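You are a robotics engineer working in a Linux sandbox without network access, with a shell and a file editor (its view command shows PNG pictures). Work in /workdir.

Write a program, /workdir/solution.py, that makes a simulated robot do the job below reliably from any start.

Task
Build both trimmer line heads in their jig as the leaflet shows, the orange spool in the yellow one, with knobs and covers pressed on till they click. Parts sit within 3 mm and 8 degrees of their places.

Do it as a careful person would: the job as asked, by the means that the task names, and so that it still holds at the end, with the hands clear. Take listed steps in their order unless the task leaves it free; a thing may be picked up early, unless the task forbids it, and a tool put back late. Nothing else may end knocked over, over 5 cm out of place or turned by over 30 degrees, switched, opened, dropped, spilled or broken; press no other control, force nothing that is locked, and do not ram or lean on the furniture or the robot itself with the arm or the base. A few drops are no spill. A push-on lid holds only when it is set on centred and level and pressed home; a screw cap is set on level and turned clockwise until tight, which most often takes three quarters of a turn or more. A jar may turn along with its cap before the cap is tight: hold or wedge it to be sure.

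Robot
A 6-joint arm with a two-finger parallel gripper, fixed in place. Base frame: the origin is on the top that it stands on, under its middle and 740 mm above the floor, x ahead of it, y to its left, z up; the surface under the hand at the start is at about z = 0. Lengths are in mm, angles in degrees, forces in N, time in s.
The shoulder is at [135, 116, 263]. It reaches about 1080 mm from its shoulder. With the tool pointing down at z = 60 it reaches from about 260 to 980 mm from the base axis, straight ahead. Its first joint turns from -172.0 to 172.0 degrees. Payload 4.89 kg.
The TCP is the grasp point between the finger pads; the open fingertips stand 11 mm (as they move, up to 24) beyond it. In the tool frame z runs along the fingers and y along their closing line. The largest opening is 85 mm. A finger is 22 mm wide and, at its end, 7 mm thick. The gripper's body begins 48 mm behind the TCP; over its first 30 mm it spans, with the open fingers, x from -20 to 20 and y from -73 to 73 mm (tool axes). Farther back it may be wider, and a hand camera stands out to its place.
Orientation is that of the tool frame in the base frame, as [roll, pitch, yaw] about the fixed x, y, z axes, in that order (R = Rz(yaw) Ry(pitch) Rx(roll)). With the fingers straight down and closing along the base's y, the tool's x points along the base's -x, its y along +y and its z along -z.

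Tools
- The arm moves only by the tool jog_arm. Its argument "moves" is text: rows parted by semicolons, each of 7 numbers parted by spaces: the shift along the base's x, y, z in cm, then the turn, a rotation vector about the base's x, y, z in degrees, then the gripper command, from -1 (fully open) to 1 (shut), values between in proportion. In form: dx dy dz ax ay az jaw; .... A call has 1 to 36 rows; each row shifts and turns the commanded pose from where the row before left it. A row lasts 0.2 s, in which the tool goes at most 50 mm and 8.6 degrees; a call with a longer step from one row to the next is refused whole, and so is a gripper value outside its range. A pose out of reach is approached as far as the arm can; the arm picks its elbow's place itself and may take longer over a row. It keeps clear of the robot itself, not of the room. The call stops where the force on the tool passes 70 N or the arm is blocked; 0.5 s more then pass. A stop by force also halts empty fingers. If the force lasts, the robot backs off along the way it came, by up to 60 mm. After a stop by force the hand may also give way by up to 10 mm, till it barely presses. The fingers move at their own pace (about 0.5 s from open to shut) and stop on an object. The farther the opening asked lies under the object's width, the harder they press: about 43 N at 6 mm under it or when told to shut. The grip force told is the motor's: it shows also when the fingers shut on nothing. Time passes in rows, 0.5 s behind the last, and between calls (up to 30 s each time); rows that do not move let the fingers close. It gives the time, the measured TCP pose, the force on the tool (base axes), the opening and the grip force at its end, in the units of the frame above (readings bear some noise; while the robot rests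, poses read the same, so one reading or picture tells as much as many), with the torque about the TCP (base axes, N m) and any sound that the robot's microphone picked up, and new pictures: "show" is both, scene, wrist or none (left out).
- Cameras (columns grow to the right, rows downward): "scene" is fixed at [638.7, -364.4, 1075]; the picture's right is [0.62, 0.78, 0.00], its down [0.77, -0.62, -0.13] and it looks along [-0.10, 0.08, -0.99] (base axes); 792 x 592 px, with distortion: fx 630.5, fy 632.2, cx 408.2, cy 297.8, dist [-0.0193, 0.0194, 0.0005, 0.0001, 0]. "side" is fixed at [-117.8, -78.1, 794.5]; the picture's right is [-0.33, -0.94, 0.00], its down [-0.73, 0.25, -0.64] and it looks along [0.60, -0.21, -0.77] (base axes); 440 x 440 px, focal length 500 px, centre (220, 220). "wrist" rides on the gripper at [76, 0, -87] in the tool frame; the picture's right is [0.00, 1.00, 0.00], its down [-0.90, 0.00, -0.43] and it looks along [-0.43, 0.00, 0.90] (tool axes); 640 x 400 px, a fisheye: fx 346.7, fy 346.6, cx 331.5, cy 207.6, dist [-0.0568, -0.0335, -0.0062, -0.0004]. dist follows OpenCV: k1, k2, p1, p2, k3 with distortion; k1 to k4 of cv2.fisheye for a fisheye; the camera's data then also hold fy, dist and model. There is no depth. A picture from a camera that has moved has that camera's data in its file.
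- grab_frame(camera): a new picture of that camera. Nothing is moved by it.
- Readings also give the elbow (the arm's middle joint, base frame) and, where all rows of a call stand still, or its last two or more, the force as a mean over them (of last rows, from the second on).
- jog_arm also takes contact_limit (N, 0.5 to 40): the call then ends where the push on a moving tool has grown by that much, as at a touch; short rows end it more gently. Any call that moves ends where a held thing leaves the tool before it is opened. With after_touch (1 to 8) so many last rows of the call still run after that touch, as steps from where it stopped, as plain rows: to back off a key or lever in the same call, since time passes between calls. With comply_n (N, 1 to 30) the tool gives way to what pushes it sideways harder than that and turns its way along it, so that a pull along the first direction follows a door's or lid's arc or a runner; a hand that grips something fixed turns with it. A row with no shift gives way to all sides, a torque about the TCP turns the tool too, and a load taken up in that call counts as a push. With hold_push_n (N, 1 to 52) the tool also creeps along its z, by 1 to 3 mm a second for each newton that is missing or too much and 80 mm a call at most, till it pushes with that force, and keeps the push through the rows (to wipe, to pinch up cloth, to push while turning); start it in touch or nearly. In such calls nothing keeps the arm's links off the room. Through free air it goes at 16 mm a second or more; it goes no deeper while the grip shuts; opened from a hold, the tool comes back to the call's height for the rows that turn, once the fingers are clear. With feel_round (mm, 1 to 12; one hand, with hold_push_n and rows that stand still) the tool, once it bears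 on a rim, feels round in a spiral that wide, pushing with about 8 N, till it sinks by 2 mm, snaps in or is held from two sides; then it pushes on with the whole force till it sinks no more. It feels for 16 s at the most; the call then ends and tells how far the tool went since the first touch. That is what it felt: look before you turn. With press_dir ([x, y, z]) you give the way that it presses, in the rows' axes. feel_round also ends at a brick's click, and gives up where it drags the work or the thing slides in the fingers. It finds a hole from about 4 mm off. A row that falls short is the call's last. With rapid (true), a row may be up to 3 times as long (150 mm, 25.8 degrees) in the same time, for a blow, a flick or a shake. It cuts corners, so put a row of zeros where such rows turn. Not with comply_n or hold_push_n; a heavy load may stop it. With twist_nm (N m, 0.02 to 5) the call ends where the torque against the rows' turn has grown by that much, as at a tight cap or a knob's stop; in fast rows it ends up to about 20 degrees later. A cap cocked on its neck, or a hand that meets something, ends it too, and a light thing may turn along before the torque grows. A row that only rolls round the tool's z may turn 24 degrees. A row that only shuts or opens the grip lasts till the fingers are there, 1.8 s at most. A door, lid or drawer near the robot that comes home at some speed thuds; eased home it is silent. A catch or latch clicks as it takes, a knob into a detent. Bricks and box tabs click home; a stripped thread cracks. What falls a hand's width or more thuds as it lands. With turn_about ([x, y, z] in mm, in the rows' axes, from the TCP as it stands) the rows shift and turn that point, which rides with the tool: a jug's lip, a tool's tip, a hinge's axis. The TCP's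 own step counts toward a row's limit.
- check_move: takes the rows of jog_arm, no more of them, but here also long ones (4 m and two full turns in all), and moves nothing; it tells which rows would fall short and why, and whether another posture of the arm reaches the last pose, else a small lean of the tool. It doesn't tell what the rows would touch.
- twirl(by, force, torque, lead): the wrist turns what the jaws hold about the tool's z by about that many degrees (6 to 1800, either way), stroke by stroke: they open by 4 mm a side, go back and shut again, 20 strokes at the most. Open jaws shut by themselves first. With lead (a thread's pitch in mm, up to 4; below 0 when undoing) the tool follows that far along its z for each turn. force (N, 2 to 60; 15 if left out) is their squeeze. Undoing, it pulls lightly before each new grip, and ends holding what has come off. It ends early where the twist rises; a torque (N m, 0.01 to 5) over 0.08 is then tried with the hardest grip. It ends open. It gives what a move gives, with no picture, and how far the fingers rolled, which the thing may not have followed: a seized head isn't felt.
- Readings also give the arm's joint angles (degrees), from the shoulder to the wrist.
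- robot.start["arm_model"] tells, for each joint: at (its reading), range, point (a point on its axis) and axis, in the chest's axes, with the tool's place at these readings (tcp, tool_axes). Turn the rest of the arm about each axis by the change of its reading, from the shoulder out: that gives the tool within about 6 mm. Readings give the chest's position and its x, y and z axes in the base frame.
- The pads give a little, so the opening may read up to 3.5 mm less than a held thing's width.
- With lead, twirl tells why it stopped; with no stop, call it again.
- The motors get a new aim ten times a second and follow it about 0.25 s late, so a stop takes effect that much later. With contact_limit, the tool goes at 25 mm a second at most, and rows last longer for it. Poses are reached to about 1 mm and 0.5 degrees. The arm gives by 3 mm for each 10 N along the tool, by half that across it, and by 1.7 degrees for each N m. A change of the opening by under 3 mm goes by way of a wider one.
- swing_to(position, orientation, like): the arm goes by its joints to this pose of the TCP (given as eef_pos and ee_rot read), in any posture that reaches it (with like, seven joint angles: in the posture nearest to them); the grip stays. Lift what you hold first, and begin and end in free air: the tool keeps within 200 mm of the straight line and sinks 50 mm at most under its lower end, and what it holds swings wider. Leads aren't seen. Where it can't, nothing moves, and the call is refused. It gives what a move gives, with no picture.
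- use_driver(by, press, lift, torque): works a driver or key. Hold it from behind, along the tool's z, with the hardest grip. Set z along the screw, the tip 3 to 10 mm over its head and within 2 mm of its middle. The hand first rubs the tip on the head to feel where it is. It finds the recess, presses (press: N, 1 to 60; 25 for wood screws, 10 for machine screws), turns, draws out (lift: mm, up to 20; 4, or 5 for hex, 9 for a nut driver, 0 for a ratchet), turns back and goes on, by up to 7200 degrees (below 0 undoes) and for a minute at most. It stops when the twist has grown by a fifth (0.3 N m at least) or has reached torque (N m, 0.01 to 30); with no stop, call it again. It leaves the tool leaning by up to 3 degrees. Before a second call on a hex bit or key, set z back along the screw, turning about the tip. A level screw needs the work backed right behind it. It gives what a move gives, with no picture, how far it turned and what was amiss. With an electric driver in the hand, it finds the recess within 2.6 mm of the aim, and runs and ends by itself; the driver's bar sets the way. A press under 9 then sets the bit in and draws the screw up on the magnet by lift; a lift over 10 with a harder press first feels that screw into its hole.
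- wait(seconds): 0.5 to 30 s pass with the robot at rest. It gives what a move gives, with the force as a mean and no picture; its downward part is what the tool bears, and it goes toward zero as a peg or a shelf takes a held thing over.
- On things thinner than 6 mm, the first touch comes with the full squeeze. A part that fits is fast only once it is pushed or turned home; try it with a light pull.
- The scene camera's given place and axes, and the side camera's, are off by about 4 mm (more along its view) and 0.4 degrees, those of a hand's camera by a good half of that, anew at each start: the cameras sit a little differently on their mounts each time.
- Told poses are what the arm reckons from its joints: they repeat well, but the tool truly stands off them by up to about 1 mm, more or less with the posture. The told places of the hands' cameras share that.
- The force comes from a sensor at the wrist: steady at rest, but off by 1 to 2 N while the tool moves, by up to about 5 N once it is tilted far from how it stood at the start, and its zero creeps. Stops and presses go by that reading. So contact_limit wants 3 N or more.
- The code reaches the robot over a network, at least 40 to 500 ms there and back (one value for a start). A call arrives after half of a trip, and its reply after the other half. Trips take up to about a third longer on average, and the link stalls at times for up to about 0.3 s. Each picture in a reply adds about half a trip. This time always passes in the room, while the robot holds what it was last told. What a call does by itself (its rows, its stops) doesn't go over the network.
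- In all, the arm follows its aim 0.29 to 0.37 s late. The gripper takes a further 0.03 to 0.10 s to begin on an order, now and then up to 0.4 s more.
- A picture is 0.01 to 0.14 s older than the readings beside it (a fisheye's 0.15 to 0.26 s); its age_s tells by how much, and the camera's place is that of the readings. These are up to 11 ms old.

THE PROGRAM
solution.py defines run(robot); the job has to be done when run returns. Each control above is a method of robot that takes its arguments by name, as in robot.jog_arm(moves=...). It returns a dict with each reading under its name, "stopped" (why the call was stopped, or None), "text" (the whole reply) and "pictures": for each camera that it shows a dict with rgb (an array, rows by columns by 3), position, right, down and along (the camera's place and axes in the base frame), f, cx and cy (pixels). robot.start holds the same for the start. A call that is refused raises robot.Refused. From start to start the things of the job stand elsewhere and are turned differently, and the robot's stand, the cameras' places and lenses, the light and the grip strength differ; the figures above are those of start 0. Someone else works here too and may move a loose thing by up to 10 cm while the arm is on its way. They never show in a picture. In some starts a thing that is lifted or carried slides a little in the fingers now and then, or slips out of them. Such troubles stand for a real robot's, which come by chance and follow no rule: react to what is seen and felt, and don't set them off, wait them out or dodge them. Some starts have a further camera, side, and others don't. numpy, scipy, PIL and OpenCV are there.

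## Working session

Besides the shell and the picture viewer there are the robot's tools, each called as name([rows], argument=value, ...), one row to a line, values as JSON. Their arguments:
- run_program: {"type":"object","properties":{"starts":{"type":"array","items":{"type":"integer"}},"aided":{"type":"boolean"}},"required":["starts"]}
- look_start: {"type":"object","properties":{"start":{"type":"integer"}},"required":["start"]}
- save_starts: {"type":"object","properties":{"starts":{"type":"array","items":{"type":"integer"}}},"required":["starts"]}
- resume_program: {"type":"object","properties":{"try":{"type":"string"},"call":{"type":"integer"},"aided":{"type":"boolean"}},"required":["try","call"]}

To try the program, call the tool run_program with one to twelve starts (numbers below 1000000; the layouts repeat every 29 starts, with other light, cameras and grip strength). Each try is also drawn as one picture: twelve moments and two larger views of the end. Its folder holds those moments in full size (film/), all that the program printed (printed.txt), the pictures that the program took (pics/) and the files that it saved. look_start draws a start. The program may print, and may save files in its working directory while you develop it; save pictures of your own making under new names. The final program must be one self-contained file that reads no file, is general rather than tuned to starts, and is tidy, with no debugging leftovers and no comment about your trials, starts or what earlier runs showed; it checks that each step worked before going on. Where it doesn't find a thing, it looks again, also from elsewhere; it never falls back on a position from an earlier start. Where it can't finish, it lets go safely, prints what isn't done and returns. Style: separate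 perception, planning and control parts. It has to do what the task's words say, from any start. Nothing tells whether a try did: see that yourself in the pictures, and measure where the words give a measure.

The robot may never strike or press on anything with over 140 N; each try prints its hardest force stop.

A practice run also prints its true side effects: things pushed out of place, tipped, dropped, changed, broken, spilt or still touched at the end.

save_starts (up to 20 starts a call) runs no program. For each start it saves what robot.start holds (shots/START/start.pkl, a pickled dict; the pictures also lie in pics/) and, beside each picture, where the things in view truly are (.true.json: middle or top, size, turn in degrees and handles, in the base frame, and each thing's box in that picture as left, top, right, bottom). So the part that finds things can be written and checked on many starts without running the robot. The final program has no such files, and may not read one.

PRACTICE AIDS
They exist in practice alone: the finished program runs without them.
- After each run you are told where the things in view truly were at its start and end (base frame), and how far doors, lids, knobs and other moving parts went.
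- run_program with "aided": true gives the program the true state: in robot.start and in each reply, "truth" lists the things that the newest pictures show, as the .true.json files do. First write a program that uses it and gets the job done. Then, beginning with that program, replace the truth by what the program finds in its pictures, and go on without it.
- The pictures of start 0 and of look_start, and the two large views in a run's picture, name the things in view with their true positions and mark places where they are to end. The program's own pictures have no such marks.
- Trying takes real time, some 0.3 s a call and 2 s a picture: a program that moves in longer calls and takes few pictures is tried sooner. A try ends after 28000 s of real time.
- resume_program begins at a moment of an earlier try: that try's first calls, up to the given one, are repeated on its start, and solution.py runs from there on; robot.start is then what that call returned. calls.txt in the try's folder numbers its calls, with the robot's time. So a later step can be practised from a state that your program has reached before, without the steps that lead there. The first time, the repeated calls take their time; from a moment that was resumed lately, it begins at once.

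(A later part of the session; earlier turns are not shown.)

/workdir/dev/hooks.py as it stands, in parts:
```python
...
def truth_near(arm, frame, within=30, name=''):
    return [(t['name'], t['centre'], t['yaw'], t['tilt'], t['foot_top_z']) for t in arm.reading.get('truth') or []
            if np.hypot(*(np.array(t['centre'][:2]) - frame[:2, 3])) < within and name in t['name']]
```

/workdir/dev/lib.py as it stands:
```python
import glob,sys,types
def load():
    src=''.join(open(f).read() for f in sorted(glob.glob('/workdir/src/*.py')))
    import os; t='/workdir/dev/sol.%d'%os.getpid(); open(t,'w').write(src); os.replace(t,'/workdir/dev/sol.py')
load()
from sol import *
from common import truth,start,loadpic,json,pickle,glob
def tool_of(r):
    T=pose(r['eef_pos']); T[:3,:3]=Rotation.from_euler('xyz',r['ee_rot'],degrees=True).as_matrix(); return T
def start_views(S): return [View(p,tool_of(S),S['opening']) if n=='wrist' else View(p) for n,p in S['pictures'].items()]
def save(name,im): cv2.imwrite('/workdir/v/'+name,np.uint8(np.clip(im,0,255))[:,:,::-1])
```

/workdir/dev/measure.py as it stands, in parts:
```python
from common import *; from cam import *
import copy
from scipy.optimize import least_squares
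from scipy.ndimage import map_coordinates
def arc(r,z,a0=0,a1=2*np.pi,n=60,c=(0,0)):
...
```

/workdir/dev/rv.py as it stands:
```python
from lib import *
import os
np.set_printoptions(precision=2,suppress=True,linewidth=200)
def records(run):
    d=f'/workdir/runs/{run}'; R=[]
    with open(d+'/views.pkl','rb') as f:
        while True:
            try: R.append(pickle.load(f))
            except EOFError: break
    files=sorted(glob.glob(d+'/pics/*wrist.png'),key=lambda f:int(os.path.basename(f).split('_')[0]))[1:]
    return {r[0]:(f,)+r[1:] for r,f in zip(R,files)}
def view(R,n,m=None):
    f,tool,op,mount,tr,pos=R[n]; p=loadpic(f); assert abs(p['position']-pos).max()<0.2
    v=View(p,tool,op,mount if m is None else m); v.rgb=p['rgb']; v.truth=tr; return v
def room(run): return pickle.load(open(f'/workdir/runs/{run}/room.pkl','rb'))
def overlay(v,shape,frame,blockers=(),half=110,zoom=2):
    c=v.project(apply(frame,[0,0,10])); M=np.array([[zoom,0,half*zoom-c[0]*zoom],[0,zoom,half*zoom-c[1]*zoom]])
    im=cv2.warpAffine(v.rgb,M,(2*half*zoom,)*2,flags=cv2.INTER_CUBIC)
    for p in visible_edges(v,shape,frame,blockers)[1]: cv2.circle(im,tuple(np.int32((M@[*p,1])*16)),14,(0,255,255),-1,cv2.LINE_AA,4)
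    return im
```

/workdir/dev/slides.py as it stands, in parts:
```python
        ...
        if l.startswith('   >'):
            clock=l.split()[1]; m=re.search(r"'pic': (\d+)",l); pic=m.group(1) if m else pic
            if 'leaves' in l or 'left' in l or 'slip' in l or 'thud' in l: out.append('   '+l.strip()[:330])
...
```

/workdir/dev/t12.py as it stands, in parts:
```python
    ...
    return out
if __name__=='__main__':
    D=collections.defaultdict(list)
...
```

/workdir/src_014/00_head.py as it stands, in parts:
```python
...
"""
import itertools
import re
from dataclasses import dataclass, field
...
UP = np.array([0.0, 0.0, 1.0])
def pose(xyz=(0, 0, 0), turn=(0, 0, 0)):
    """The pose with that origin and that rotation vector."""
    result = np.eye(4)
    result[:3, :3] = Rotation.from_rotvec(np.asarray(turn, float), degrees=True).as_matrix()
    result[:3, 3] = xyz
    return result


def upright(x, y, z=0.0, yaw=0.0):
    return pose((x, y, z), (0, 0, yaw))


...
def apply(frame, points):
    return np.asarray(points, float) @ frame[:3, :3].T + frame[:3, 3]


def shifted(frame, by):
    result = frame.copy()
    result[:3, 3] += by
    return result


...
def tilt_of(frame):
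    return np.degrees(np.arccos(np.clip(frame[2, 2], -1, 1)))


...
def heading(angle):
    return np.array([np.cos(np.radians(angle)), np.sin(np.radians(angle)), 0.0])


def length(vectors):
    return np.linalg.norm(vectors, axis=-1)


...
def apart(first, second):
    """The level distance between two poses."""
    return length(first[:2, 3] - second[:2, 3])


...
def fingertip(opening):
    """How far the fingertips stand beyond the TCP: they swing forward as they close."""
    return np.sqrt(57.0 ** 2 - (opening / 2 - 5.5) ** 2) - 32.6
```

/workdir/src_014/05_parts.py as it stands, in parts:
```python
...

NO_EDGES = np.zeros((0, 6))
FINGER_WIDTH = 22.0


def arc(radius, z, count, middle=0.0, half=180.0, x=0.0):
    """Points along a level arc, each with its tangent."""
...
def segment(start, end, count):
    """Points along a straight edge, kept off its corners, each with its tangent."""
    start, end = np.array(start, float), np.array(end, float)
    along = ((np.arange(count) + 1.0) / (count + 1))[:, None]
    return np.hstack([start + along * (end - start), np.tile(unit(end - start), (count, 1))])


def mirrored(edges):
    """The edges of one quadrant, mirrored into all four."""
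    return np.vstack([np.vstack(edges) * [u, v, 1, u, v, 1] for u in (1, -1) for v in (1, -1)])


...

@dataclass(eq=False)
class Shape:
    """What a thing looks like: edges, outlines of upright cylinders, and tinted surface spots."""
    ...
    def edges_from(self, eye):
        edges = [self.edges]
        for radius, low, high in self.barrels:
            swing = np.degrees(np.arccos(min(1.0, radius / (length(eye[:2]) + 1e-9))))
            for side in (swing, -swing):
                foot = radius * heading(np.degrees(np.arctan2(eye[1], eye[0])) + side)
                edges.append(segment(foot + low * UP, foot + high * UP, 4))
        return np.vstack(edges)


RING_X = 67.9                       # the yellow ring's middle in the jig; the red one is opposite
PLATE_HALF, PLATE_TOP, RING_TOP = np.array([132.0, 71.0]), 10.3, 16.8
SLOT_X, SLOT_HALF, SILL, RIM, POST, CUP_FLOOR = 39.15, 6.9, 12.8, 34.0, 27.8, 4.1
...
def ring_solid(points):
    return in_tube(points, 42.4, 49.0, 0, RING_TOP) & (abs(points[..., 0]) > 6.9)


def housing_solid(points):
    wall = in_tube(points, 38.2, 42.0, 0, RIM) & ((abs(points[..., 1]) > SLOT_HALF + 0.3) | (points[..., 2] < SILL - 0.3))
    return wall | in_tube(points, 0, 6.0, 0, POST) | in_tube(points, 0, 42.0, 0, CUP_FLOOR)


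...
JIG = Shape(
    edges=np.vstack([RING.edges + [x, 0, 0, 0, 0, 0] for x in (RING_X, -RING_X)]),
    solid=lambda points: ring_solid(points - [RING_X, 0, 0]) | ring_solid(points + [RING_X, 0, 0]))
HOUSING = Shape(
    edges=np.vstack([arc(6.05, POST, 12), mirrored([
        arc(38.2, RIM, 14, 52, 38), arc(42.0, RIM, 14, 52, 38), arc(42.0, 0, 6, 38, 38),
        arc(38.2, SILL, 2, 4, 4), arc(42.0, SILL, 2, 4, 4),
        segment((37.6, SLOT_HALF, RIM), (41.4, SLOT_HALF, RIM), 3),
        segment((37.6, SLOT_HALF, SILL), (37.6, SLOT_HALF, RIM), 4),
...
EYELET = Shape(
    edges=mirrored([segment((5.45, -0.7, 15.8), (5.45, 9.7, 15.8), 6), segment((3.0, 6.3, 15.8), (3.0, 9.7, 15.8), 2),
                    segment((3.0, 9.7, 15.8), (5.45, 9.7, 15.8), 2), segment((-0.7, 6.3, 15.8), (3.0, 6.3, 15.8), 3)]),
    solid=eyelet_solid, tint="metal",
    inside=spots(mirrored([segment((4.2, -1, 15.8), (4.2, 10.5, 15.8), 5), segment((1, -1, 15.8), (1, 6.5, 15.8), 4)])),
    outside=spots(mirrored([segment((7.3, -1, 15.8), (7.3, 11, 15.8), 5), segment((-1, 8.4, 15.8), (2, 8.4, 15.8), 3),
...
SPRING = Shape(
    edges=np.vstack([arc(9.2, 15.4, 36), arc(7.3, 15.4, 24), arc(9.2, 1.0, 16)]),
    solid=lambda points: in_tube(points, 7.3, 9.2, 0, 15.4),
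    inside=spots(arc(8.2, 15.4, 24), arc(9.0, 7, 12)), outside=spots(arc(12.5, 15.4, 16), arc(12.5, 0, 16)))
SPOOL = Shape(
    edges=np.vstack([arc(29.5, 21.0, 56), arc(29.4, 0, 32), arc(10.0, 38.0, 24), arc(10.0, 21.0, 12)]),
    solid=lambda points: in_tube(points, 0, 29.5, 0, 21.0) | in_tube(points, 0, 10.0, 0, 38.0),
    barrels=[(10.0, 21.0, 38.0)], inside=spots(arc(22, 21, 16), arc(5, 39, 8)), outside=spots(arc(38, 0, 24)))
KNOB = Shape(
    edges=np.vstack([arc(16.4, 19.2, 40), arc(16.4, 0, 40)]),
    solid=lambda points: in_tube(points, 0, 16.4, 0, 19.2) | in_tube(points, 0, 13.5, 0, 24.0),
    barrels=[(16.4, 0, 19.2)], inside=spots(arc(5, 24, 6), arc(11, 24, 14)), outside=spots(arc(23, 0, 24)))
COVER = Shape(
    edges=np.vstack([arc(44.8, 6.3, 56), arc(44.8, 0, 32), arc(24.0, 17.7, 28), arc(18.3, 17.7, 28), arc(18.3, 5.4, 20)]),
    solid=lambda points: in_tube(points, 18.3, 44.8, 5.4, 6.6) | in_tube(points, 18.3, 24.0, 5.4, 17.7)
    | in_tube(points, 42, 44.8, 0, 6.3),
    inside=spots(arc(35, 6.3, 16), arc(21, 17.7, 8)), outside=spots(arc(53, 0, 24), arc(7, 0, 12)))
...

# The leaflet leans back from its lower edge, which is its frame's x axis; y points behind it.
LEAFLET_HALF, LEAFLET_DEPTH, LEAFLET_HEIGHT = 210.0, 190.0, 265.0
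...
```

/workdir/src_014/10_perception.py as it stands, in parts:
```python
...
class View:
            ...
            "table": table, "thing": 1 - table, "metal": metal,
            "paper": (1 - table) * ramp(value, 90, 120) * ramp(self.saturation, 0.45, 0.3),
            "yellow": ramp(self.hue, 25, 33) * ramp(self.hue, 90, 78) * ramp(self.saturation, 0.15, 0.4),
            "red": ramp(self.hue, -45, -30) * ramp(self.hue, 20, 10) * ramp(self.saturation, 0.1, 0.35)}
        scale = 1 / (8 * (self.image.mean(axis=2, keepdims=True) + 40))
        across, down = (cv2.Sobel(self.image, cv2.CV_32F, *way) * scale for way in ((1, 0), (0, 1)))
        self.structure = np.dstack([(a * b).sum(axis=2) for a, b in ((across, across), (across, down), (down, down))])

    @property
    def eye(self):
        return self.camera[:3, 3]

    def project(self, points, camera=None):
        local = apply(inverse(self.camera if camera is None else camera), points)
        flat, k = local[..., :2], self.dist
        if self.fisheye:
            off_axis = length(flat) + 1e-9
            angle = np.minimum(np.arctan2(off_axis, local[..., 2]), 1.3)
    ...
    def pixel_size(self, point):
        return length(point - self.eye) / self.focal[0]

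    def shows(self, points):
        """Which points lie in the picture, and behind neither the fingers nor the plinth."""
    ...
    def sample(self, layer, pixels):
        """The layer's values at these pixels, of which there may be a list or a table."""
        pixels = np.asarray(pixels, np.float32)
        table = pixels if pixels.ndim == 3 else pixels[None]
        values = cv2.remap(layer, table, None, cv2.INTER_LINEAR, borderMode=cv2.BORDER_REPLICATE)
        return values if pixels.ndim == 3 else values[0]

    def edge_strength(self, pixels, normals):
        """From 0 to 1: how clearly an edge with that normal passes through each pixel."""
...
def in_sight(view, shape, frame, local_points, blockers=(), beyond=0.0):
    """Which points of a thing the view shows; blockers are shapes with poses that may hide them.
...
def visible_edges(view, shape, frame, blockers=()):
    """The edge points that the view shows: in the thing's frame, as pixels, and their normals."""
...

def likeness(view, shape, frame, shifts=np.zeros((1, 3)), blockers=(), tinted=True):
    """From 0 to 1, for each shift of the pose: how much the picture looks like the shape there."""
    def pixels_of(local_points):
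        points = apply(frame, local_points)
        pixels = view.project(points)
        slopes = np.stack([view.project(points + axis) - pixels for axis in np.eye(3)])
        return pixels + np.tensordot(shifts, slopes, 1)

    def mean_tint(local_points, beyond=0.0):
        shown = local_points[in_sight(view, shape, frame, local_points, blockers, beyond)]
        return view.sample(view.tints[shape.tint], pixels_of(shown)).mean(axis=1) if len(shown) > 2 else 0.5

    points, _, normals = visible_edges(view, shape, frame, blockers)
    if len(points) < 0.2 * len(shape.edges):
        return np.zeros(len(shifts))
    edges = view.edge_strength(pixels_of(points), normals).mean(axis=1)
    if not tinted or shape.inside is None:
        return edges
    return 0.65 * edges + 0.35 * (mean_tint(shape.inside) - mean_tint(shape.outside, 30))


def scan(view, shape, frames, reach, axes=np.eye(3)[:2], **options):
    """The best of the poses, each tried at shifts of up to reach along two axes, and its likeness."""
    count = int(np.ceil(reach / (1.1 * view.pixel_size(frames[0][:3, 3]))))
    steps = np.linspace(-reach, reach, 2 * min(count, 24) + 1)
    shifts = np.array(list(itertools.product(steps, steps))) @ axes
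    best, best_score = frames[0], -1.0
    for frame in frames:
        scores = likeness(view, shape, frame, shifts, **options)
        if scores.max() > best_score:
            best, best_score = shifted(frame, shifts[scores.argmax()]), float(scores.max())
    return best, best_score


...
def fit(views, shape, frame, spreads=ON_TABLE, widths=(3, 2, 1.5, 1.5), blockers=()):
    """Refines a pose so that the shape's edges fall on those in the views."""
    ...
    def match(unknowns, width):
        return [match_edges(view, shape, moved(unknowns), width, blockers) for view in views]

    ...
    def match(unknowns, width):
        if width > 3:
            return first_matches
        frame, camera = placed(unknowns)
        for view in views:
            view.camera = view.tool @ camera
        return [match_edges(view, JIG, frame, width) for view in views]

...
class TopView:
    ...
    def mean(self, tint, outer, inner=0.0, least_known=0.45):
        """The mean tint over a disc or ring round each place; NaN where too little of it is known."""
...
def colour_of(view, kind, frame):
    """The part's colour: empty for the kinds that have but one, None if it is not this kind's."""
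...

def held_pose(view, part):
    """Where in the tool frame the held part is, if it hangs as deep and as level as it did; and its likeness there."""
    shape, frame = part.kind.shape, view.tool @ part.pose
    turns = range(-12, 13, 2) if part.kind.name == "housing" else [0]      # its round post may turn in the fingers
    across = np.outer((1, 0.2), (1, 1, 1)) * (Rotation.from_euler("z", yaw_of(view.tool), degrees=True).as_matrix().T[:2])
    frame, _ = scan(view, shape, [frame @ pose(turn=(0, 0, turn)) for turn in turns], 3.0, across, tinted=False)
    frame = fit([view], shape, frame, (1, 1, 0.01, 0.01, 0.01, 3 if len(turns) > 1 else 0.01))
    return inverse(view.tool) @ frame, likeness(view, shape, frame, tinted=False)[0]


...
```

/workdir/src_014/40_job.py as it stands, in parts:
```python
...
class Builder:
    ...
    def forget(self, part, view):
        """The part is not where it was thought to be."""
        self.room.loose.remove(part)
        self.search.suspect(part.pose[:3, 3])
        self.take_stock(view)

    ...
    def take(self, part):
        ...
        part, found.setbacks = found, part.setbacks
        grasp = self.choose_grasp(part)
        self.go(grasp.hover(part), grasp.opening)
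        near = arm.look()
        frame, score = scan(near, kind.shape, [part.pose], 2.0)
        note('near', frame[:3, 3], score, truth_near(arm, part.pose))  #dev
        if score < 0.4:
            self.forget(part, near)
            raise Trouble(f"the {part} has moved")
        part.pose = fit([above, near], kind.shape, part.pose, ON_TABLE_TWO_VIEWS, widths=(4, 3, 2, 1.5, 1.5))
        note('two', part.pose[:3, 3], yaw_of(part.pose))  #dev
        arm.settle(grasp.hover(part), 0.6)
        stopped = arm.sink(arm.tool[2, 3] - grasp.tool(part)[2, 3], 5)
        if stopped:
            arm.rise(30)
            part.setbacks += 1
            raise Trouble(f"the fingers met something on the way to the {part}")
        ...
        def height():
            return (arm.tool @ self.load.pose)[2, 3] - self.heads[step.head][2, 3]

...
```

```bash
cd /workdir/dev && cat > drops.py <<'E'
from rv import *
import re
def drops(prefix='015'):
    out=[]
    for f in sorted(glob.glob(f'/workdir/runs/{prefix}*/log.txt')):
        run=f.split('/')[-2]; L=open(f).read().split('\n'); cur=None
        for l in L:
            m=re.match(r"DROP (.*?) of the .* pic (\d+) (\{.*\}) jig",l)
            if m: cur=dict(run=run,name=m.group(1),pics=[int(m.group(2))],t=eval(m.group(3))); out.append(cur)
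            elif l.startswith('====='): cur=None
            elif cur and "'pic'" in l: cur['pics'].append(int(re.search(r"'pic': (\d+)",l).group(1)))
    return out
_R={}
def views_of(d):
    if d['run'] not in _R: _R[d['run']]=records(d['run'])
    return [view(_R[d['run']],n) for n in d['pics']]
def crop(v,c,half_mm,size=200):
    p=v.project(np.array(c,float)); z=size/2/(half_mm/v.pixel_size(np.array(c,float)))
    M=np.array([[z,0,size/2-p[0]*z],[0,z,size/2-p[1]*z]])
    return cv2.warpAffine(v.rgb,M,(size,size),flags=cv2.INTER_CUBIC),M
if __name__=='__main__':
    D=[d for d in drops() if any(k in d['name'] for k in sys.argv[1].split(',')) and (d['t']['tilt']>1 or d['t']['foot_top_z'][0]>2)]
    rows=[]
    for d in D:
        ims=[crop(v,d['t']['centre'],float(sys.argv[2]),170)[0] for v in views_of(d)]
        ims+=[ims[0]*0]*(4-len(ims)); cv2.putText(ims[0],'%s:%d t%d'%(d['run'][9:],d['pics'][0],d['t']['tilt']),(2,14),0,0.5,(255,255,255),1); rows.append(np.hstack(ims))
    if len(rows)%2: rows.append(rows[0]*0)
    save('a.png',np.vstack([np.hstack(rows[i:i+2]) for i in range(0,len(rows),2)]))
E
python3 drops.py eyelet,spring 26; cp ../v/a.png ../v/b.png; python3 drops.py knob,spool,cover 48
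```

```text
(no output)
```

View /workdir/v/b.png

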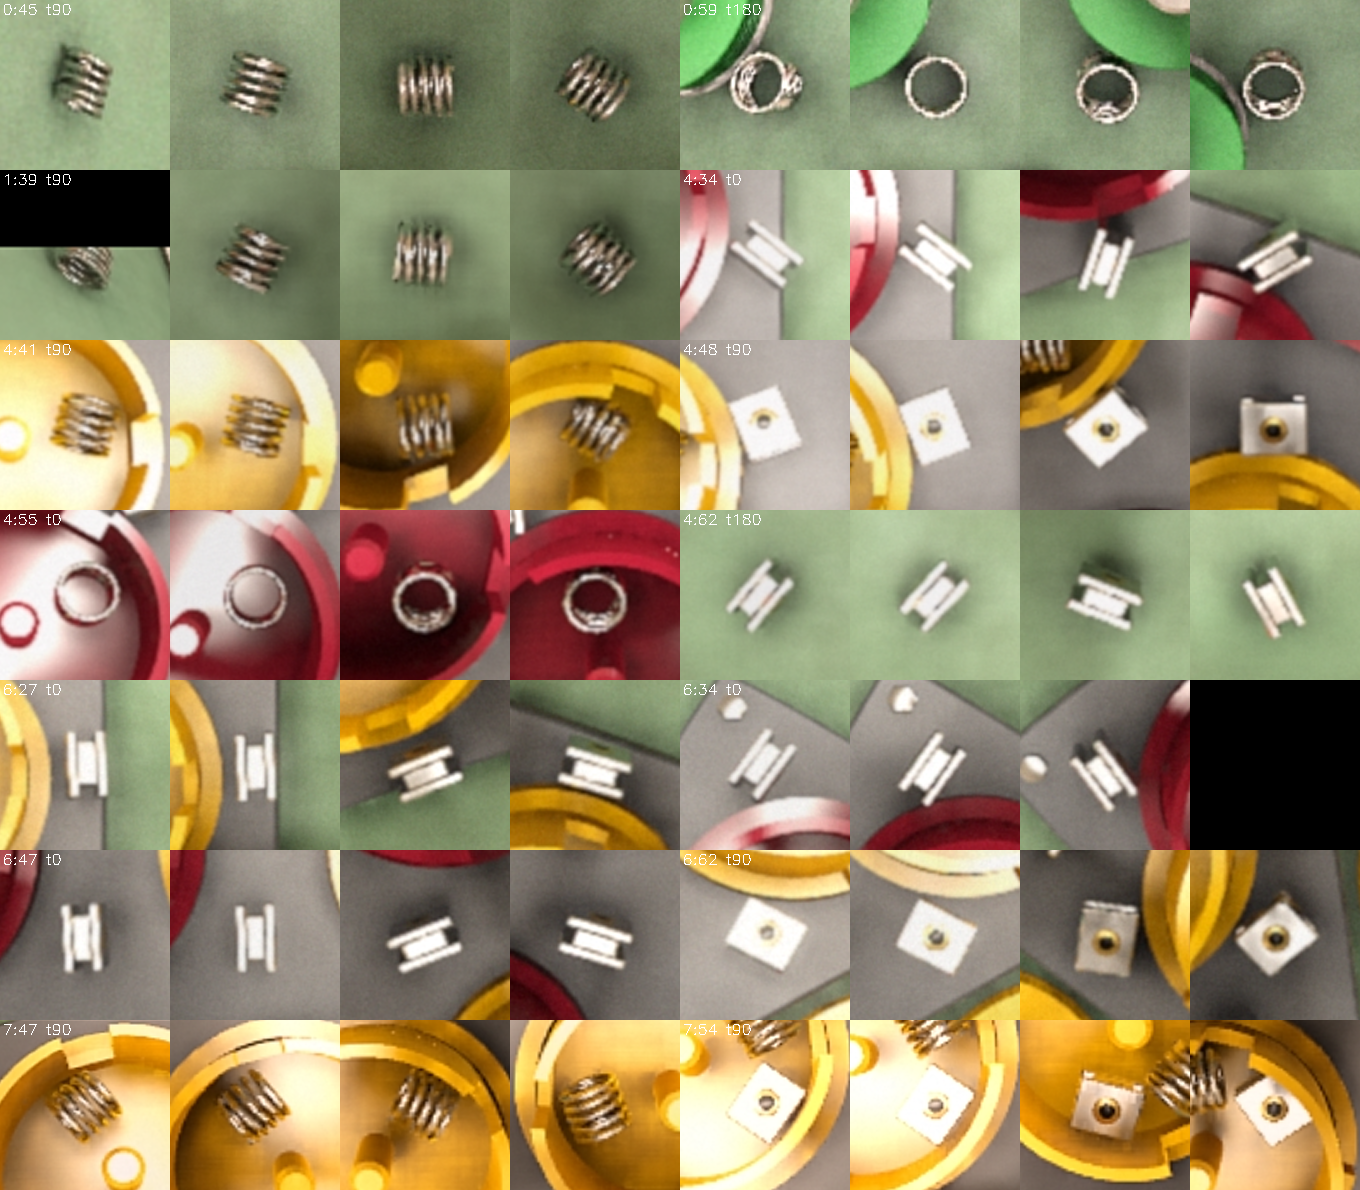

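View /workdir/v/a.png

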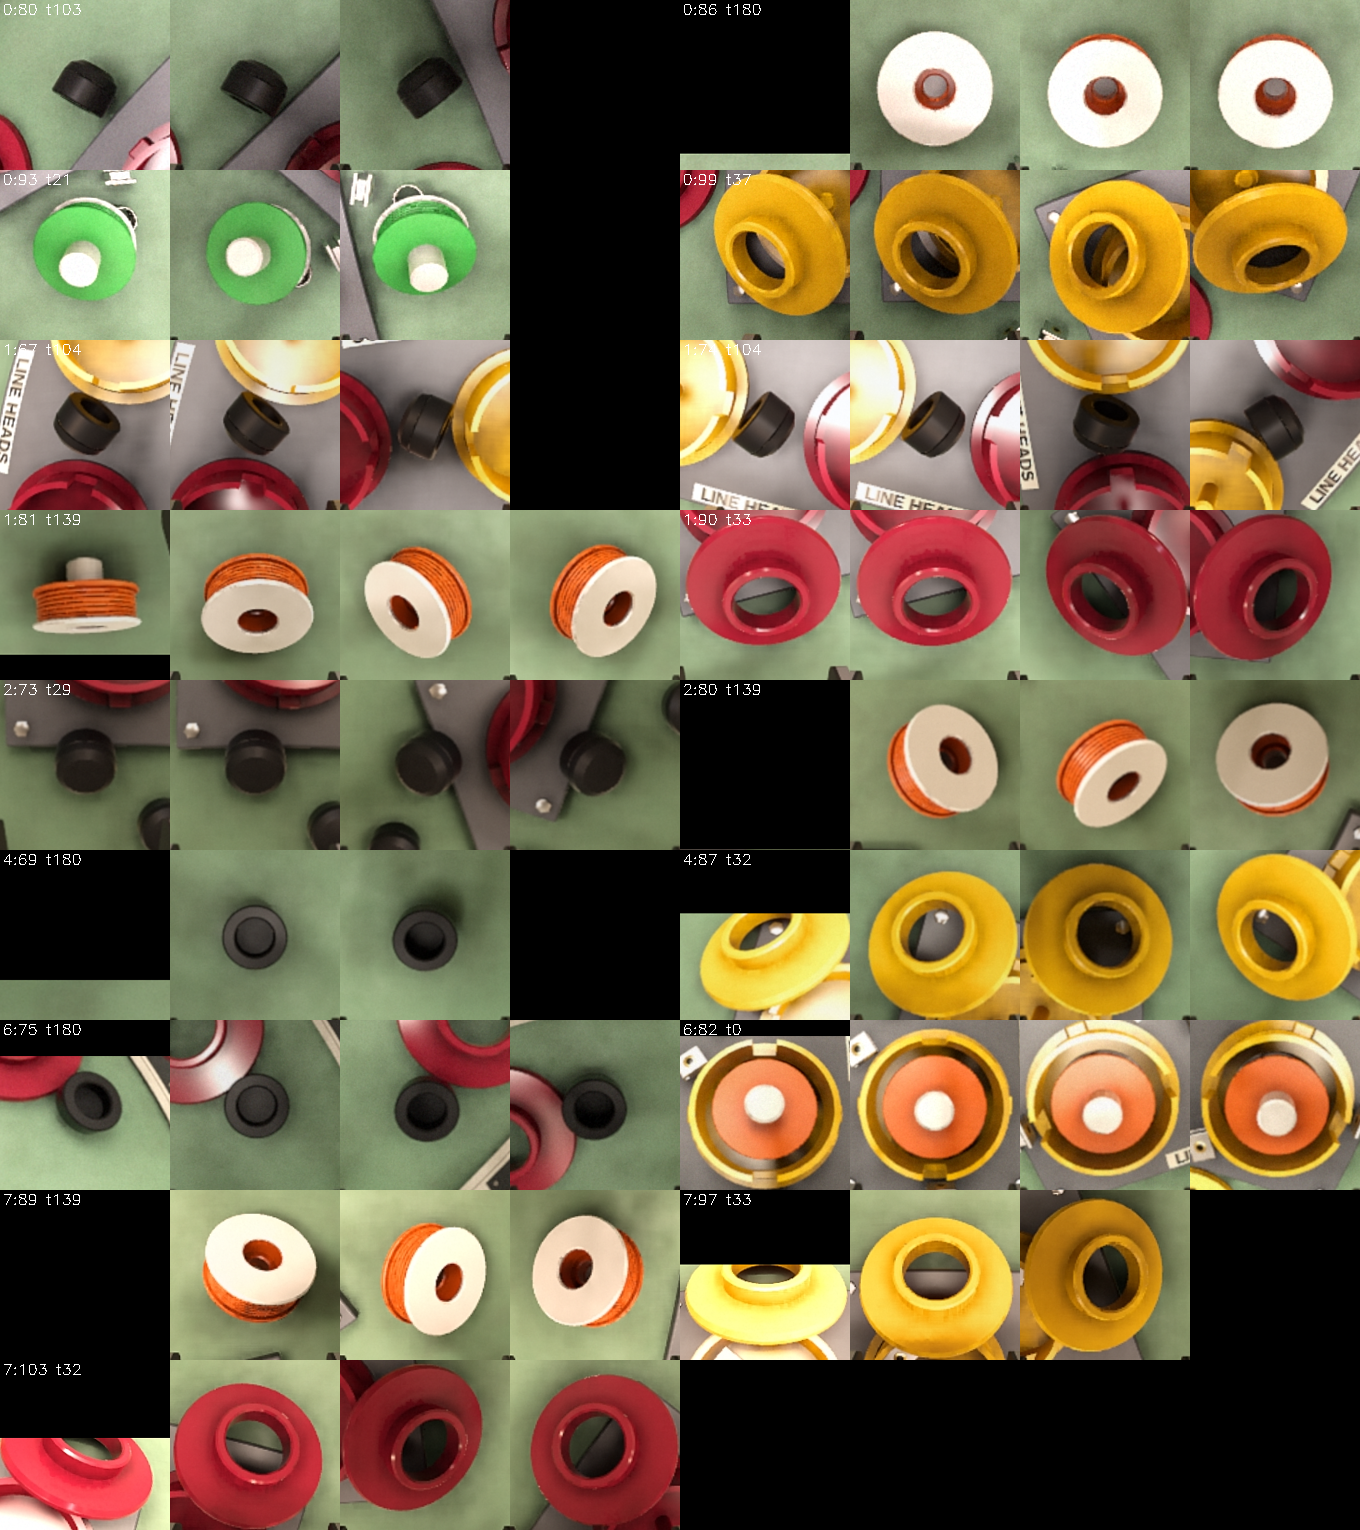

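```bash
cd /workdir/dev && python3 - <<'E'
from rv import *
R=records('014_start11'); ims=[]
for n in (64,65):
    v=view(R,n); op=v.opening; tip=fingertip(op); gap=op/2
    c=v.project(apply(v.tool,(8,gap+15,tip-25))); z=4
    M=np.array([[z,0,330-c[0]*z],[0,z,330-c[1]*z]])
    im=cv2.warpAffine(v.rgb,M,(660,660),flags=cv2.INTER_CUBIC); im=np.uint8(255*(im/255.)**0.6)
    for x,col in ((11,(255,0,0)),):
        for dy in (0,7,14,21,28,35):
            P=[v.project(apply(v.tool,(x,gap+dy,tip-d))) for d in range(0,61,5)]
            for k,p in enumerate(P): cv2.circle(im,tuple(np.int32(M@[*p,1])),3 if k%2==0 else 1,col,-1)
    ims.append(im)
save('a.png',np.hstack(ims))
E
```

```text
(no output)
```

View /workdir/v/a.png

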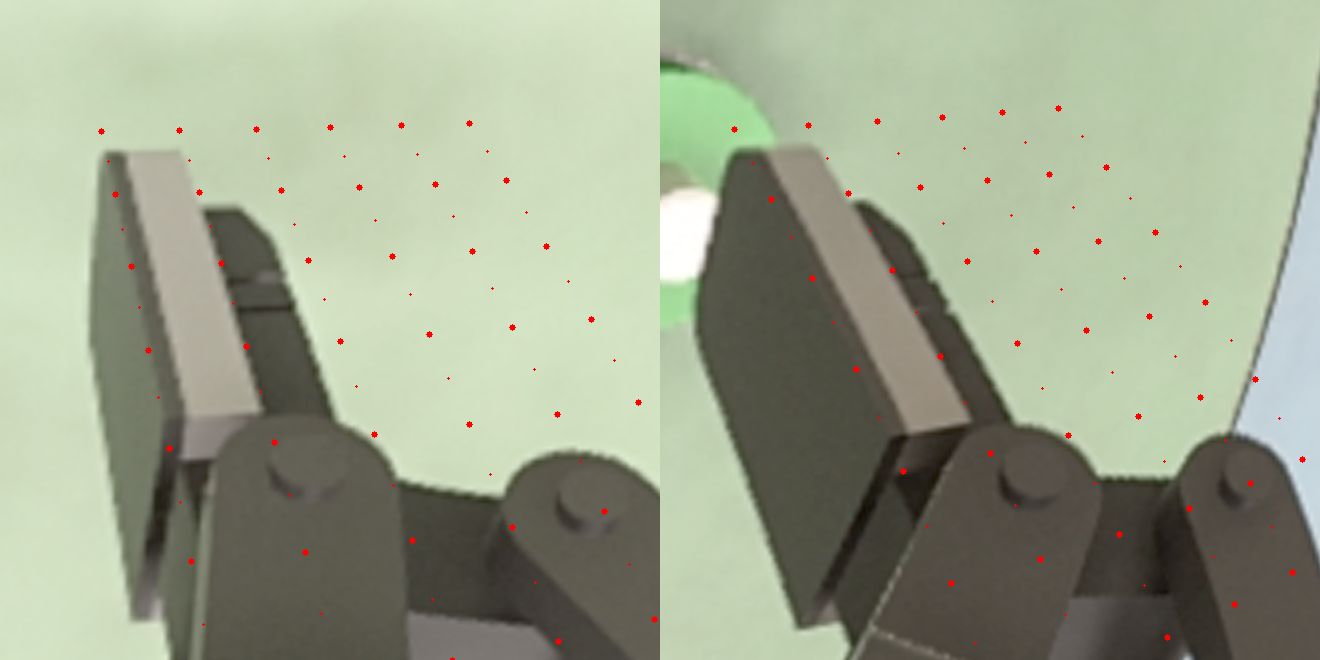

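```bash
cd /workdir && python3 - <<'E'
import re
p='src/05_parts.py'; s=open(p).read()
s=s.replace('''NO_EDGES = np.zeros((0, 6))
FINGER_WIDTH = 22.0


def arc''','''def arc''')
s=s.replace('''def mirrored(edges):''','''def circles(spacing, *rounds):
    """Points along level circles, each circle given as its radius and height."""
    return np.vstack([arc(radius, z, int(2 * np.pi * radius / spacing)) for radius, z in rounds])


def mirrored(edges):''')
s=s.replace('''edges.append(segment(foot + low * UP, foot + high * UP, 4))''','''edges.append(segment(foot + low * UP, foot + high * UP, int((high - low) / 2.5)))''')
s=s.replace('''    solid=lambda points: ring_solid(points - [RING_X, 0, 0]) | ring_solid(points + [RING_X, 0, 0]))''','''    solid=jig_solid)''')
s=s.replace('''def housing_solid(points):''','''def jig_solid(points):
    plate = (abs(points[..., :2]) < PLATE_HALF).all(axis=-1) & (points[..., 2] < PLATE_TOP - 0.6)
    return plate | ring_solid(points - [RING_X, 0, 0]) | ring_solid(points + [RING_X, 0, 0])


def housing_solid(points):''')
i=s.index('@dataclass(eq=False)\nclass Kind:'); j=s.index('# The leaflet leans back')
s=s[:i]+'''# The same parts with all their edges, for when they may lie in any way.
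WHOLE_HOUSING = Shape(circles(3.0, (38.2, RIM), (42.0, RIM), (42.0, 0), (6.0, POST), (6.0, CUP_FLOOR), (38.2, CUP_FLOOR)),
                      HOUSING.solid, [(42.0, 0, RIM), (6.0, CUP_FLOOR, POST)])
WHOLE_EYELET = Shape(
    np.vstack([EYELET.edges, EYELET.edges - [0, 0, 15.1, 0, 0, 0],
               mirrored([segment((x, y, -1), (x, y, 17.5), 10) for x, y in ((5.45, 9.7), (3.0, 9.7), (3.0, 6.3))]),
               *(circles(1.5, (3.6, x), (1.9, x))[:, [2, 1, 0, 5, 4, 3]] + [0, 0, 8.25, 0, 0, 0] for x in (5.5, -5.5))]),
    EYELET.solid)
WHOLE_SPRING = Shape(circles(1.6, (7.3, 0.5), (7.3, 15.4), *((9.2, z) for z in np.linspace(0.5, 15.4, 6))),
                     SPRING.solid, [(9.2, 0, 16.0)])
WHOLE_SPOOL = Shape(circles(3.0, (29.5, 21.0), (29.5, 0), (10.0, 39.0), (10.0, 21.0), (10.0, 0)),
                    SPOOL.solid, [(10.0, 21.0, 39.0), (29.0, 0, 21.0)])
WHOLE_KNOB = Shape(circles(2.0, (16.4, 19.2), (16.4, 0), (10.3, 0), (12.0, 24.0)), KNOB.solid, [(16.4, 0, 19.2)])
WHOLE_COVER = Shape(circles(3.0, (44.8, 6.3), (44.8, 0), (24.0, 17.7), (24.0, 6.6), (18.3, 17.7), (18.3, 5.4)),
                    COVER.solid, [(24.0, 6.6, 17.7)])


@dataclass(eq=False)
class Kind:
    """A kind of part: its looks, its size, and where it is gripped."""
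    name: str
    shape: Shape
    whole: Shape
    radius: float
    height: float
    grip_width: float
    grip_height: float      # of the fingertips over its foot
    least_score: float
    keyed: bool = False     # its turn about the upright matters
    reversible: bool = False    # it is the same upside down


KINDS = {kind.name: kind for kind in (
    Kind("housing", HOUSING, WHOLE_HOUSING, 49.0, 34.0, 12.0, 12.0, 0.6, keyed=True),
    Kind("eyelet", EYELET, WHOLE_EYELET, 11.4, 16.5, 11.0, 4.0, 0.55, keyed=True, reversible=True),
    Kind("spring", SPRING, WHOLE_SPRING, 9.5, 16.0, 18.4, 3.5, 0.47, reversible=True),
    Kind("spool", SPOOL, WHOLE_SPOOL, 29.5, 40.0, 20.0, 23.5, 0.55),
    Kind("knob", KNOB, WHOLE_KNOB, 17.5, 24.0, 33.0, 6.0, 0.6),
    Kind("cover", COVER, WHOLE_COVER, 45.5, 19.0, 47.0, 8.0, 0.57))}


@dataclass(eq=False)
class Part:
    kind: Kind
    colour: str             # empty for the kinds whose parts are all alike
    pose: np.ndarray
    score: float = 0.0      # how much it looked like its kind
    grain: float = 0.0      # the size of a pixel where it was seen
    setbacks: int = 0       # how often the hand failed to take it

    def __str__(self):
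        return f"{self.colour} {self.kind.name}".strip()

    @property
    def middle(self):
        return apply(self.pose, self.kind.height / 2 * UP)

    @property
    def hull(self):
        return apply(self.pose, self.kind.whole.edges[:, :3])


'''+s[j:]
open(p,'w').write(s)

p='src/00_head.py'; s=open(p).read()
s=s.replace('import itertools\n','import copy\nimport itertools\n')
open(p,'w').write(s)

p='src/10_perception.py'; s=open(p).read()
s=s.replace('''    @property
    def eye(self):''','''    def blurred(self, pixels):
        """The same view with wider edges, for coarse searches."""
        view = copy.copy(self)
        view.structure = cv2.GaussianBlur(self.structure, (0, 0), pixels)
        return view

    @property
    def eye(self):''')
i=s.index('def likeness('); j=s.index('def scan(')
s=s[:i]+'''def shifted_pixels(view, points, shifts):
    """For each small shift, the pixels of the points."""
    pixels = view.project(points)
    slopes = np.stack([view.project(points + axis) - pixels for axis in np.eye(3)])
    return np.float32(pixels) + np.tensordot(np.float32(shifts), np.float32(slopes), 1)


def likeness(view, shape, frame, shifts=np.zeros((1, 3)), blockers=(), tinted=True):
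    """From 0 to 1, for each shift of the pose: how much the picture looks like the shape there."""
    def mean_tint(local_points, beyond=0.0):
        shown = apply(frame, local_points[in_sight(view, shape, frame, local_points, blockers, beyond)])
        return view.sample(view.tints[shape.tint], shifted_pixels(view, shown, shifts)).mean(axis=1) if len(shown) > 2 else 0.5

    points, _, normals = visible_edges(view, shape, frame, blockers)
    if len(points) < 0.2 * len(shape.edges):
        return np.zeros(len(shifts))
    edges = view.edge_strength(shifted_pixels(view, apply(frame, points), shifts), normals).mean(axis=1)
    if not tinted or shape.inside is None:
        return edges
    return 0.65 * edges + 0.35 * (mean_tint(shape.inside) - mean_tint(shape.outside, 30))


def evidence(view, shape, frame, shifts=np.zeros((1, 3)), blockers=()):
    """For each shift of the pose: how much of the picture's edges the shape explains, less what it claims in vain."""
    points, pixels, normals = visible_edges(view, shape, frame, blockers)
    if not len(points):
        return np.zeros(len(shifts))
    spacing = length(shape.edges[1, :3] - shape.edges[0, :3]) / view.pixel_size(frame[:3, 3])
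    offsets = pixels[:, None] - pixels
    across = (offsets * normals).sum(axis=-1)
    overlap = np.exp(-(across / 1.8) ** 2 - ((offsets ** 2).sum(axis=-1) - across ** 2) / spacing ** 2) * (normals @ normals.T) ** 2
    strengths = view.edge_strength(shifted_pixels(view, apply(frame, points), shifts), np.float32(normals))
    return (strengths - BASE) @ (spacing * view.pixel_size(frame[:3, 3]) / overlap.sum(axis=1))


'''+s[j:]
s=s.replace('''def held_pose(''','''BASE = 0.25


def attitudes(kind):
    """Ways in which a part may be turned, about 12 degrees apart."""
    if kind.name == "eyelet":
        return [pose(turn=(0, 0, yaw)) @ pose(turn=lean) @ pose(turn=face) for face in ((0, 0, 0), (90, 0, 0), (0, 90, 0))
                for lean in ((0, 0, 0), (25, 0, 0), (-25, 0, 0), (0, 25, 0), (0, -25, 0)) for yaw in range(0, 180, 10)]
    most = 90 if kind.reversible else 60 if kind.radius > 40 else 180
    return [pose(turn=tilt * heading(side)) for tilt in np.linspace(0, most, most // 12 + 1)
            for side in np.linspace(0, 360, int(1.5 + 29 * np.sin(np.radians(tilt))), endpoint=False)]


def find_pose(views, kind, place, reach, blockers=()):
    """The pose, turned in any way, in which a part within reach of the place best explains the views."""
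    shape, middle, step = kind.whole, kind.height / 2 * UP, 0.4 + 0.05 * kind.radius
    coarse = [view.blurred(0.45 * step / view.pixel_size(place)) for view in views]
    steps = np.arange(-reach, reach + 0.1, step)
    found = []
    for view in coarse:
        sight = (view.eye - place) / (view.eye - place)[2]
        axes = np.array([(1, 0, 0), (0, 1, 0), sight])
        shifts = np.array(list(itertools.product(steps, steps, (-12, 0, 12)))) @ axes
        trials = []
        for turn in attitudes(kind):
            frame = pose(place) @ turn @ pose(-middle)
            scores = evidence(view, shape, frame, shifts)
            trials.append((scores.max(), shifted(frame, shifts[scores.argmax()])))
        shifts = np.array(list(itertools.product((-step / 2, 0, step / 2), (-step / 2, 0, step / 2), np.arange(-36, 37, step)))) @ axes
        for _, frame in sorted(trials, key=lambda trial: -trial[0])[:10]:
            scores = sum(evidence(other, shape, frame, shifts) for other in coarse)
            frame = fit(views, shape, shifted(frame, shifts[scores.argmax()]), (2, 2, 2, 6, 6, 6), (5, 4, 3, 2, 1.5), blockers)
            found.append((sum(evidence(other, shape, frame, blockers=blockers)[0] for other in views), frame))
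    return sorted(found, key=lambda trial: -trial[0])


def held_pose(''')
open(p,'w').write(s)
E
cat > dev/t13.py <<'E'
from drops import *
import time, multiprocessing as mp
cv2.setNumThreads(1)
def one(d):
    V=views_of(d); jig,leaf,_=room(d['run']); t=d['t']; c=np.array(t['centre'],float)
    V=[v for v in V if v.shows(c[None]+[[0,0,0],[15,15,0],[-15,-15,0]]).all()][-3:]
    kind=KINDS[d['name'].split()[-1]]; rng=np.random.default_rng(d['pics'][0])
    reach=5+0.4*kind.radius
    place=c+np.append(rng.uniform(-.6,.6,2)*reach,0); place[2]=c[2]+rng.uniform(-6,6)
    bl=[(JIG,jig)]+[(HOUSING,jig@upright(x,0,PLATE_TOP)) for x in (RING_X,-RING_X)]
    t0=time.time(); F=find_pose(V,kind,place,reach,bl); dt=time.time()-t0
    s,f=F[0]; p=Part(kind,'',f); tl=tilt_of(f); tt=t['tilt']
    if kind.reversible: tl=min(tl,180-tl); tt=min(tt,180-tt)
    other=[(s2,tilt_of(f2)) for s2,f2 in F if abs(f2[:3,2]@f[:3,2] if kind.reversible else 1)<0.85 or (not kind.reversible and f2[:3,2]@f[:3,2]<0.85)]
    lk=np.mean([likeness(v,kind.whole,f,blockers=bl)[0] for v in V])
    bad=length(p.middle-c)>2.5 or abs(tl-tt)>8
    line='%s %s:%d %-13s n%d err %s tilt %3.0f/%3d ev %5.1f lk %.2f next %s %.0fs'%('BAD' if bad else '   ',d['run'][9:],d['pics'][0],d['name'],len(V),np.round(p.middle-c,1),tl,tt,s/len(V),lk,'%.1f@%.0f'%(other[0][0]/len(V),other[0][1]) if other else '-',dt)
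    ims=[]
    for v in V:
        im,M=crop(v,c,kind.radius*1.3+10,220)
        for q in visible_edges(v,kind.whole,f,bl)[1]: cv2.circle(im,tuple(np.int32((M@[*q,1])*16)),14,(0,255,255),-1,cv2.LINE_AA,4)
        ims.append(im)
    ims+=[ims[0]*0]*(3-len(ims)); cv2.putText(ims[0],'%s:%d'%(d['run'][9:],d['pics'][0]),(2,14),0,0.5,(255,255,255),1)
    return bad,line,np.hstack(ims)
if __name__=='__main__':
    D=[d for d in drops() if any(k in d['name'] for k in sys.argv[1].split(','))]
    if len(sys.argv)>2: D=[d for d in D if d['t']['tilt']>1 or d['t']['foot_top_z'][0]>2]
    with mp.Pool(min(12,os.cpu_count())) as P: Rs=P.map(one,D,1)
    for bad,line,_ in Rs: print(line)
    rows=[im for bad,_,im in Rs if bad][:10]
    if rows:
        if len(rows)%2: rows.append(rows[0]*0)
        save('a.png',np.vstack([np.hstack(rows[i:i+2]) for i in range(0,len(rows),2)]))
E
nproc; cd dev && export OMP_NUM_THREADS=1 OPENBLAS_NUM_THREADS=1 && time python3 t13.py eyelet,spring,knob,spool,cover x
```

```text
2
BAD 0:45 spring        n3 err [-0.   0.3 -0.8] tilt  82/ 90 ev  21.6 lk 0.45 next 16.3@67 10s
    0:59 spring        n3 err [ 0.2 -0.   0.5] tilt   4/  0 ev  35.7 lk 0.67 next 26.7@32 10s
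    0:80 knob          n3 err [ 0.2  0.6 -2. ] tilt 102/103 ev  26.6 lk 0.61 next 14.6@94 9s
    0:86 orange spool  n3 err [-0.2 -0.3 -1.1] tilt 180/180 ev  92.0 lk 0.81 next 85.0@1 10s
    0:93 green spool   n3 err [ 0.3  0.9 -0.7] tilt  20/ 21 ev  96.7 lk 0.70 next 65.6@159 10s
    0:99 yellow cover  n3 err [-0.5  0.1 -0.2] tilt  37/ 37 ev 138.1 lk 0.61 next - 13s
    1:39 spring        n3 err [-0.6  1.2 -1.8] tilt  89/ 90 ev  16.0 lk 0.42 next 13.7@63 10s
    1:67 knob          n3 err [-0.6  0.8 -0.6] tilt 104/104 ev  41.4 lk 0.63 next 25.6@75 9s
    1:74 knob          n3 err [-0.5  1.  -0.3] tilt 105/104 ev  38.7 lk 0.62 next 25.2@74 9s
    1:81 orange spool  n3 err [-0.2  0.4 -1.8] tilt 141/139 ev  93.0 lk 0.79 next 75.3@39 9s
    1:90 red cover     n3 err [0.3 0.1 0.4] tilt  33/ 33 ev 133.8 lk 0.58 next - 9s
    2:73 knob          n3 err [-0.1  0.8 -1.3] tilt  30/ 29 ev  37.4 lk 0.57 next 28.3@148 7s
    2:80 orange spool  n3 err [-0.8 -0.1 -1.9] tilt 141/139 ev  94.8 lk 0.79 next 82.4@39 7s
    4:34 eyelet        n3 err [ 0.3 -0.5  0.5] tilt   2/  0 ev  24.2 lk 0.58 next 18.6@109 8s
    4:41 spring        n3 err [ 0.4 -0.1  1.2] tilt  89/ 90 ev  12.9 lk 0.39 next 7.7@57 8s
    4:48 eyelet        n3 err [0.7 0.2 0.6] tilt  88/ 90 ev  24.8 lk 0.55 next 9.4@93 8s
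BAD 4:55 spring        n3 err [0.2 0.  3.1] tilt   1/  0 ev  38.5 lk 0.69 next 24.5@32 8s
    4:62 eyelet        n3 err [-0.   0.2  0. ] tilt   1/  0 ev  21.1 lk 0.55 next 15.0@88 9s
BAD 4:69 knob          n2 err [0.5 0.8 3.4] tilt 174/180 ev  48.5 lk 0.68 next 37.8@11 5s
    4:87 yellow cover  n3 err [0.1 0.  1. ] tilt  32/ 32 ev 152.1 lk 0.63 next 48.5@22 12s
    6:27 eyelet        n3 err [ 0.3 -0.1  0.7] tilt   2/  0 ev  25.3 lk 0.59 next 21.2@90 11s
    6:34 eyelet        n3 err [ 0.5 -0.8  0.5] tilt   2/  0 ev  23.5 lk 0.64 next 19.2@106 11s
    6:47 eyelet        n3 err [ 0.1 -0.3  0.7] tilt   2/  0 ev  25.0 lk 0.60 next 19.1@90 11s
    6:62 eyelet        n3 err [ 0.3 -0.1  0.4] tilt  89/ 90 ev  29.0 lk 0.60 next 14.9@61 10s
    6:75 knob          n3 err [-0.1 -0.7  0.4] tilt 179/180 ev  44.7 lk 0.66 next 36.1@0 8s
    6:82 orange spool  n3 err [ 1.1 -0.5  0.1] tilt   0/  0 ev  99.8 lk 0.76 next 70.0@178 7s
    7:47 spring        n3 err [-0.3  0.4  0.3] tilt  90/ 90 ev  20.2 lk 0.46 next 15.0@51 7s
    7:54 eyelet        n3 err [-0.4  0.3 -0.6] tilt  89/ 90 ev  24.0 lk 0.61 next 11.2@87 8s
    7:89 orange spool  n3 err [-0.3 -0.3 -1.6] tilt 140/139 ev  98.3 lk 0.80 next 87.7@40 7s
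    7:97 yellow cover  n2 err [-0.2 -0.4  0.7] tilt  34/ 33 ev 161.8 lk 0.65 next - 5s
    7:103 red cover     n3 err [-1.  -0.   0.5] tilt  32/ 32 ev 147.9 lk 0.62 next - 9s
real	2m23.925s
user	4m32.347s
sys	0m0.798s
```

```bash
cd /workdir/dev && cat > t14.py <<'E'
from drops import *
ims=[]
for f in sorted(glob.glob('/workdir/runs/%s*/log.txt'%sys.argv[1])):
    run=f.split('/')[-2]; L=open(f).read().split('\n'); pic=0
    for k,l in enumerate(L):
        m=re.search(r"'pic': (\d+)",l); pic=int(m.group(1)) if m else pic
        if l.startswith('TROUBLE') and ('not where' in l or 'has moved' in l):
            prev=[x for x in L[:k] if x.startswith(('above','near'))][-1]
            v=view(records(run),pic); T=eval(prev[prev.index("[('"):]) if "[('" in prev else []
            msg=''
            if T:
                kind=KINDS[T[0][0].split()[-1]]; c=np.array(T[0][1]); fr=upright(c[0],c[1],0,T[0][2])
                fr=fit([v],kind.shape,fr)
                ins=v.project(apply(fr,kind.shape.inside))
                msg='edges %.2f all %.2f col %s hue %.0f sat %.2f'%(likeness(v,kind.shape,fr,tinted=False)[0],likeness(v,kind.shape,fr)[0],colour_of(v,kind,fr),np.median(v.sample(v.hue,ins)),np.median(v.sample(v.saturation,ins)))
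            print(run,pic,l[8:],T[:1],msg)
            ims.append(cv2.resize(v.rgb,None,fx=0.7,fy=0.7,interpolation=cv2.INTER_AREA))
ims=ims[:9]
while len(ims)%3: ims.append(ims[0]*0)
save('a.png',np.vstack([np.hstack(ims[i:i+3]) for i in range(0,len(ims),3)]))
E
python3 t14.py 015
```

```text
015_start1 85 the green spool is not where it was seen [('green line spool', [272.0, -370.0, 20.0], 108.0, 0, [0.0, 40.0])] edges 0.57 all 0.51 col green hue 119 sat 0.28
015_start1 86 the yellow cover is not where it was seen [('yellow cover', [516.0, -120.0, 10.0], -128.0, 0, [0.0, 19.0])] edges 0.61 all 0.58 col None hue 118 sat 0.14
015_start2 55 the spring has moved [] 
015_start4 83 the green spool is not where it was seen [('green line spool', [136.0, -791.0, 20.0], 135.0, 0, [0.0, 40.0])] edges 0.62 all 0.54 col green hue 119 sat 0.34
015_start7 9 the yellow housing is not where it was seen [] 
015_start7 93 the green spool is not where it was seen [('green line spool', [287.0, -748.0, 20.0], 180.0, 0, [0.0, 40.0])] edges 0.59 all 0.52 col green hue 119 sat 0.31
```

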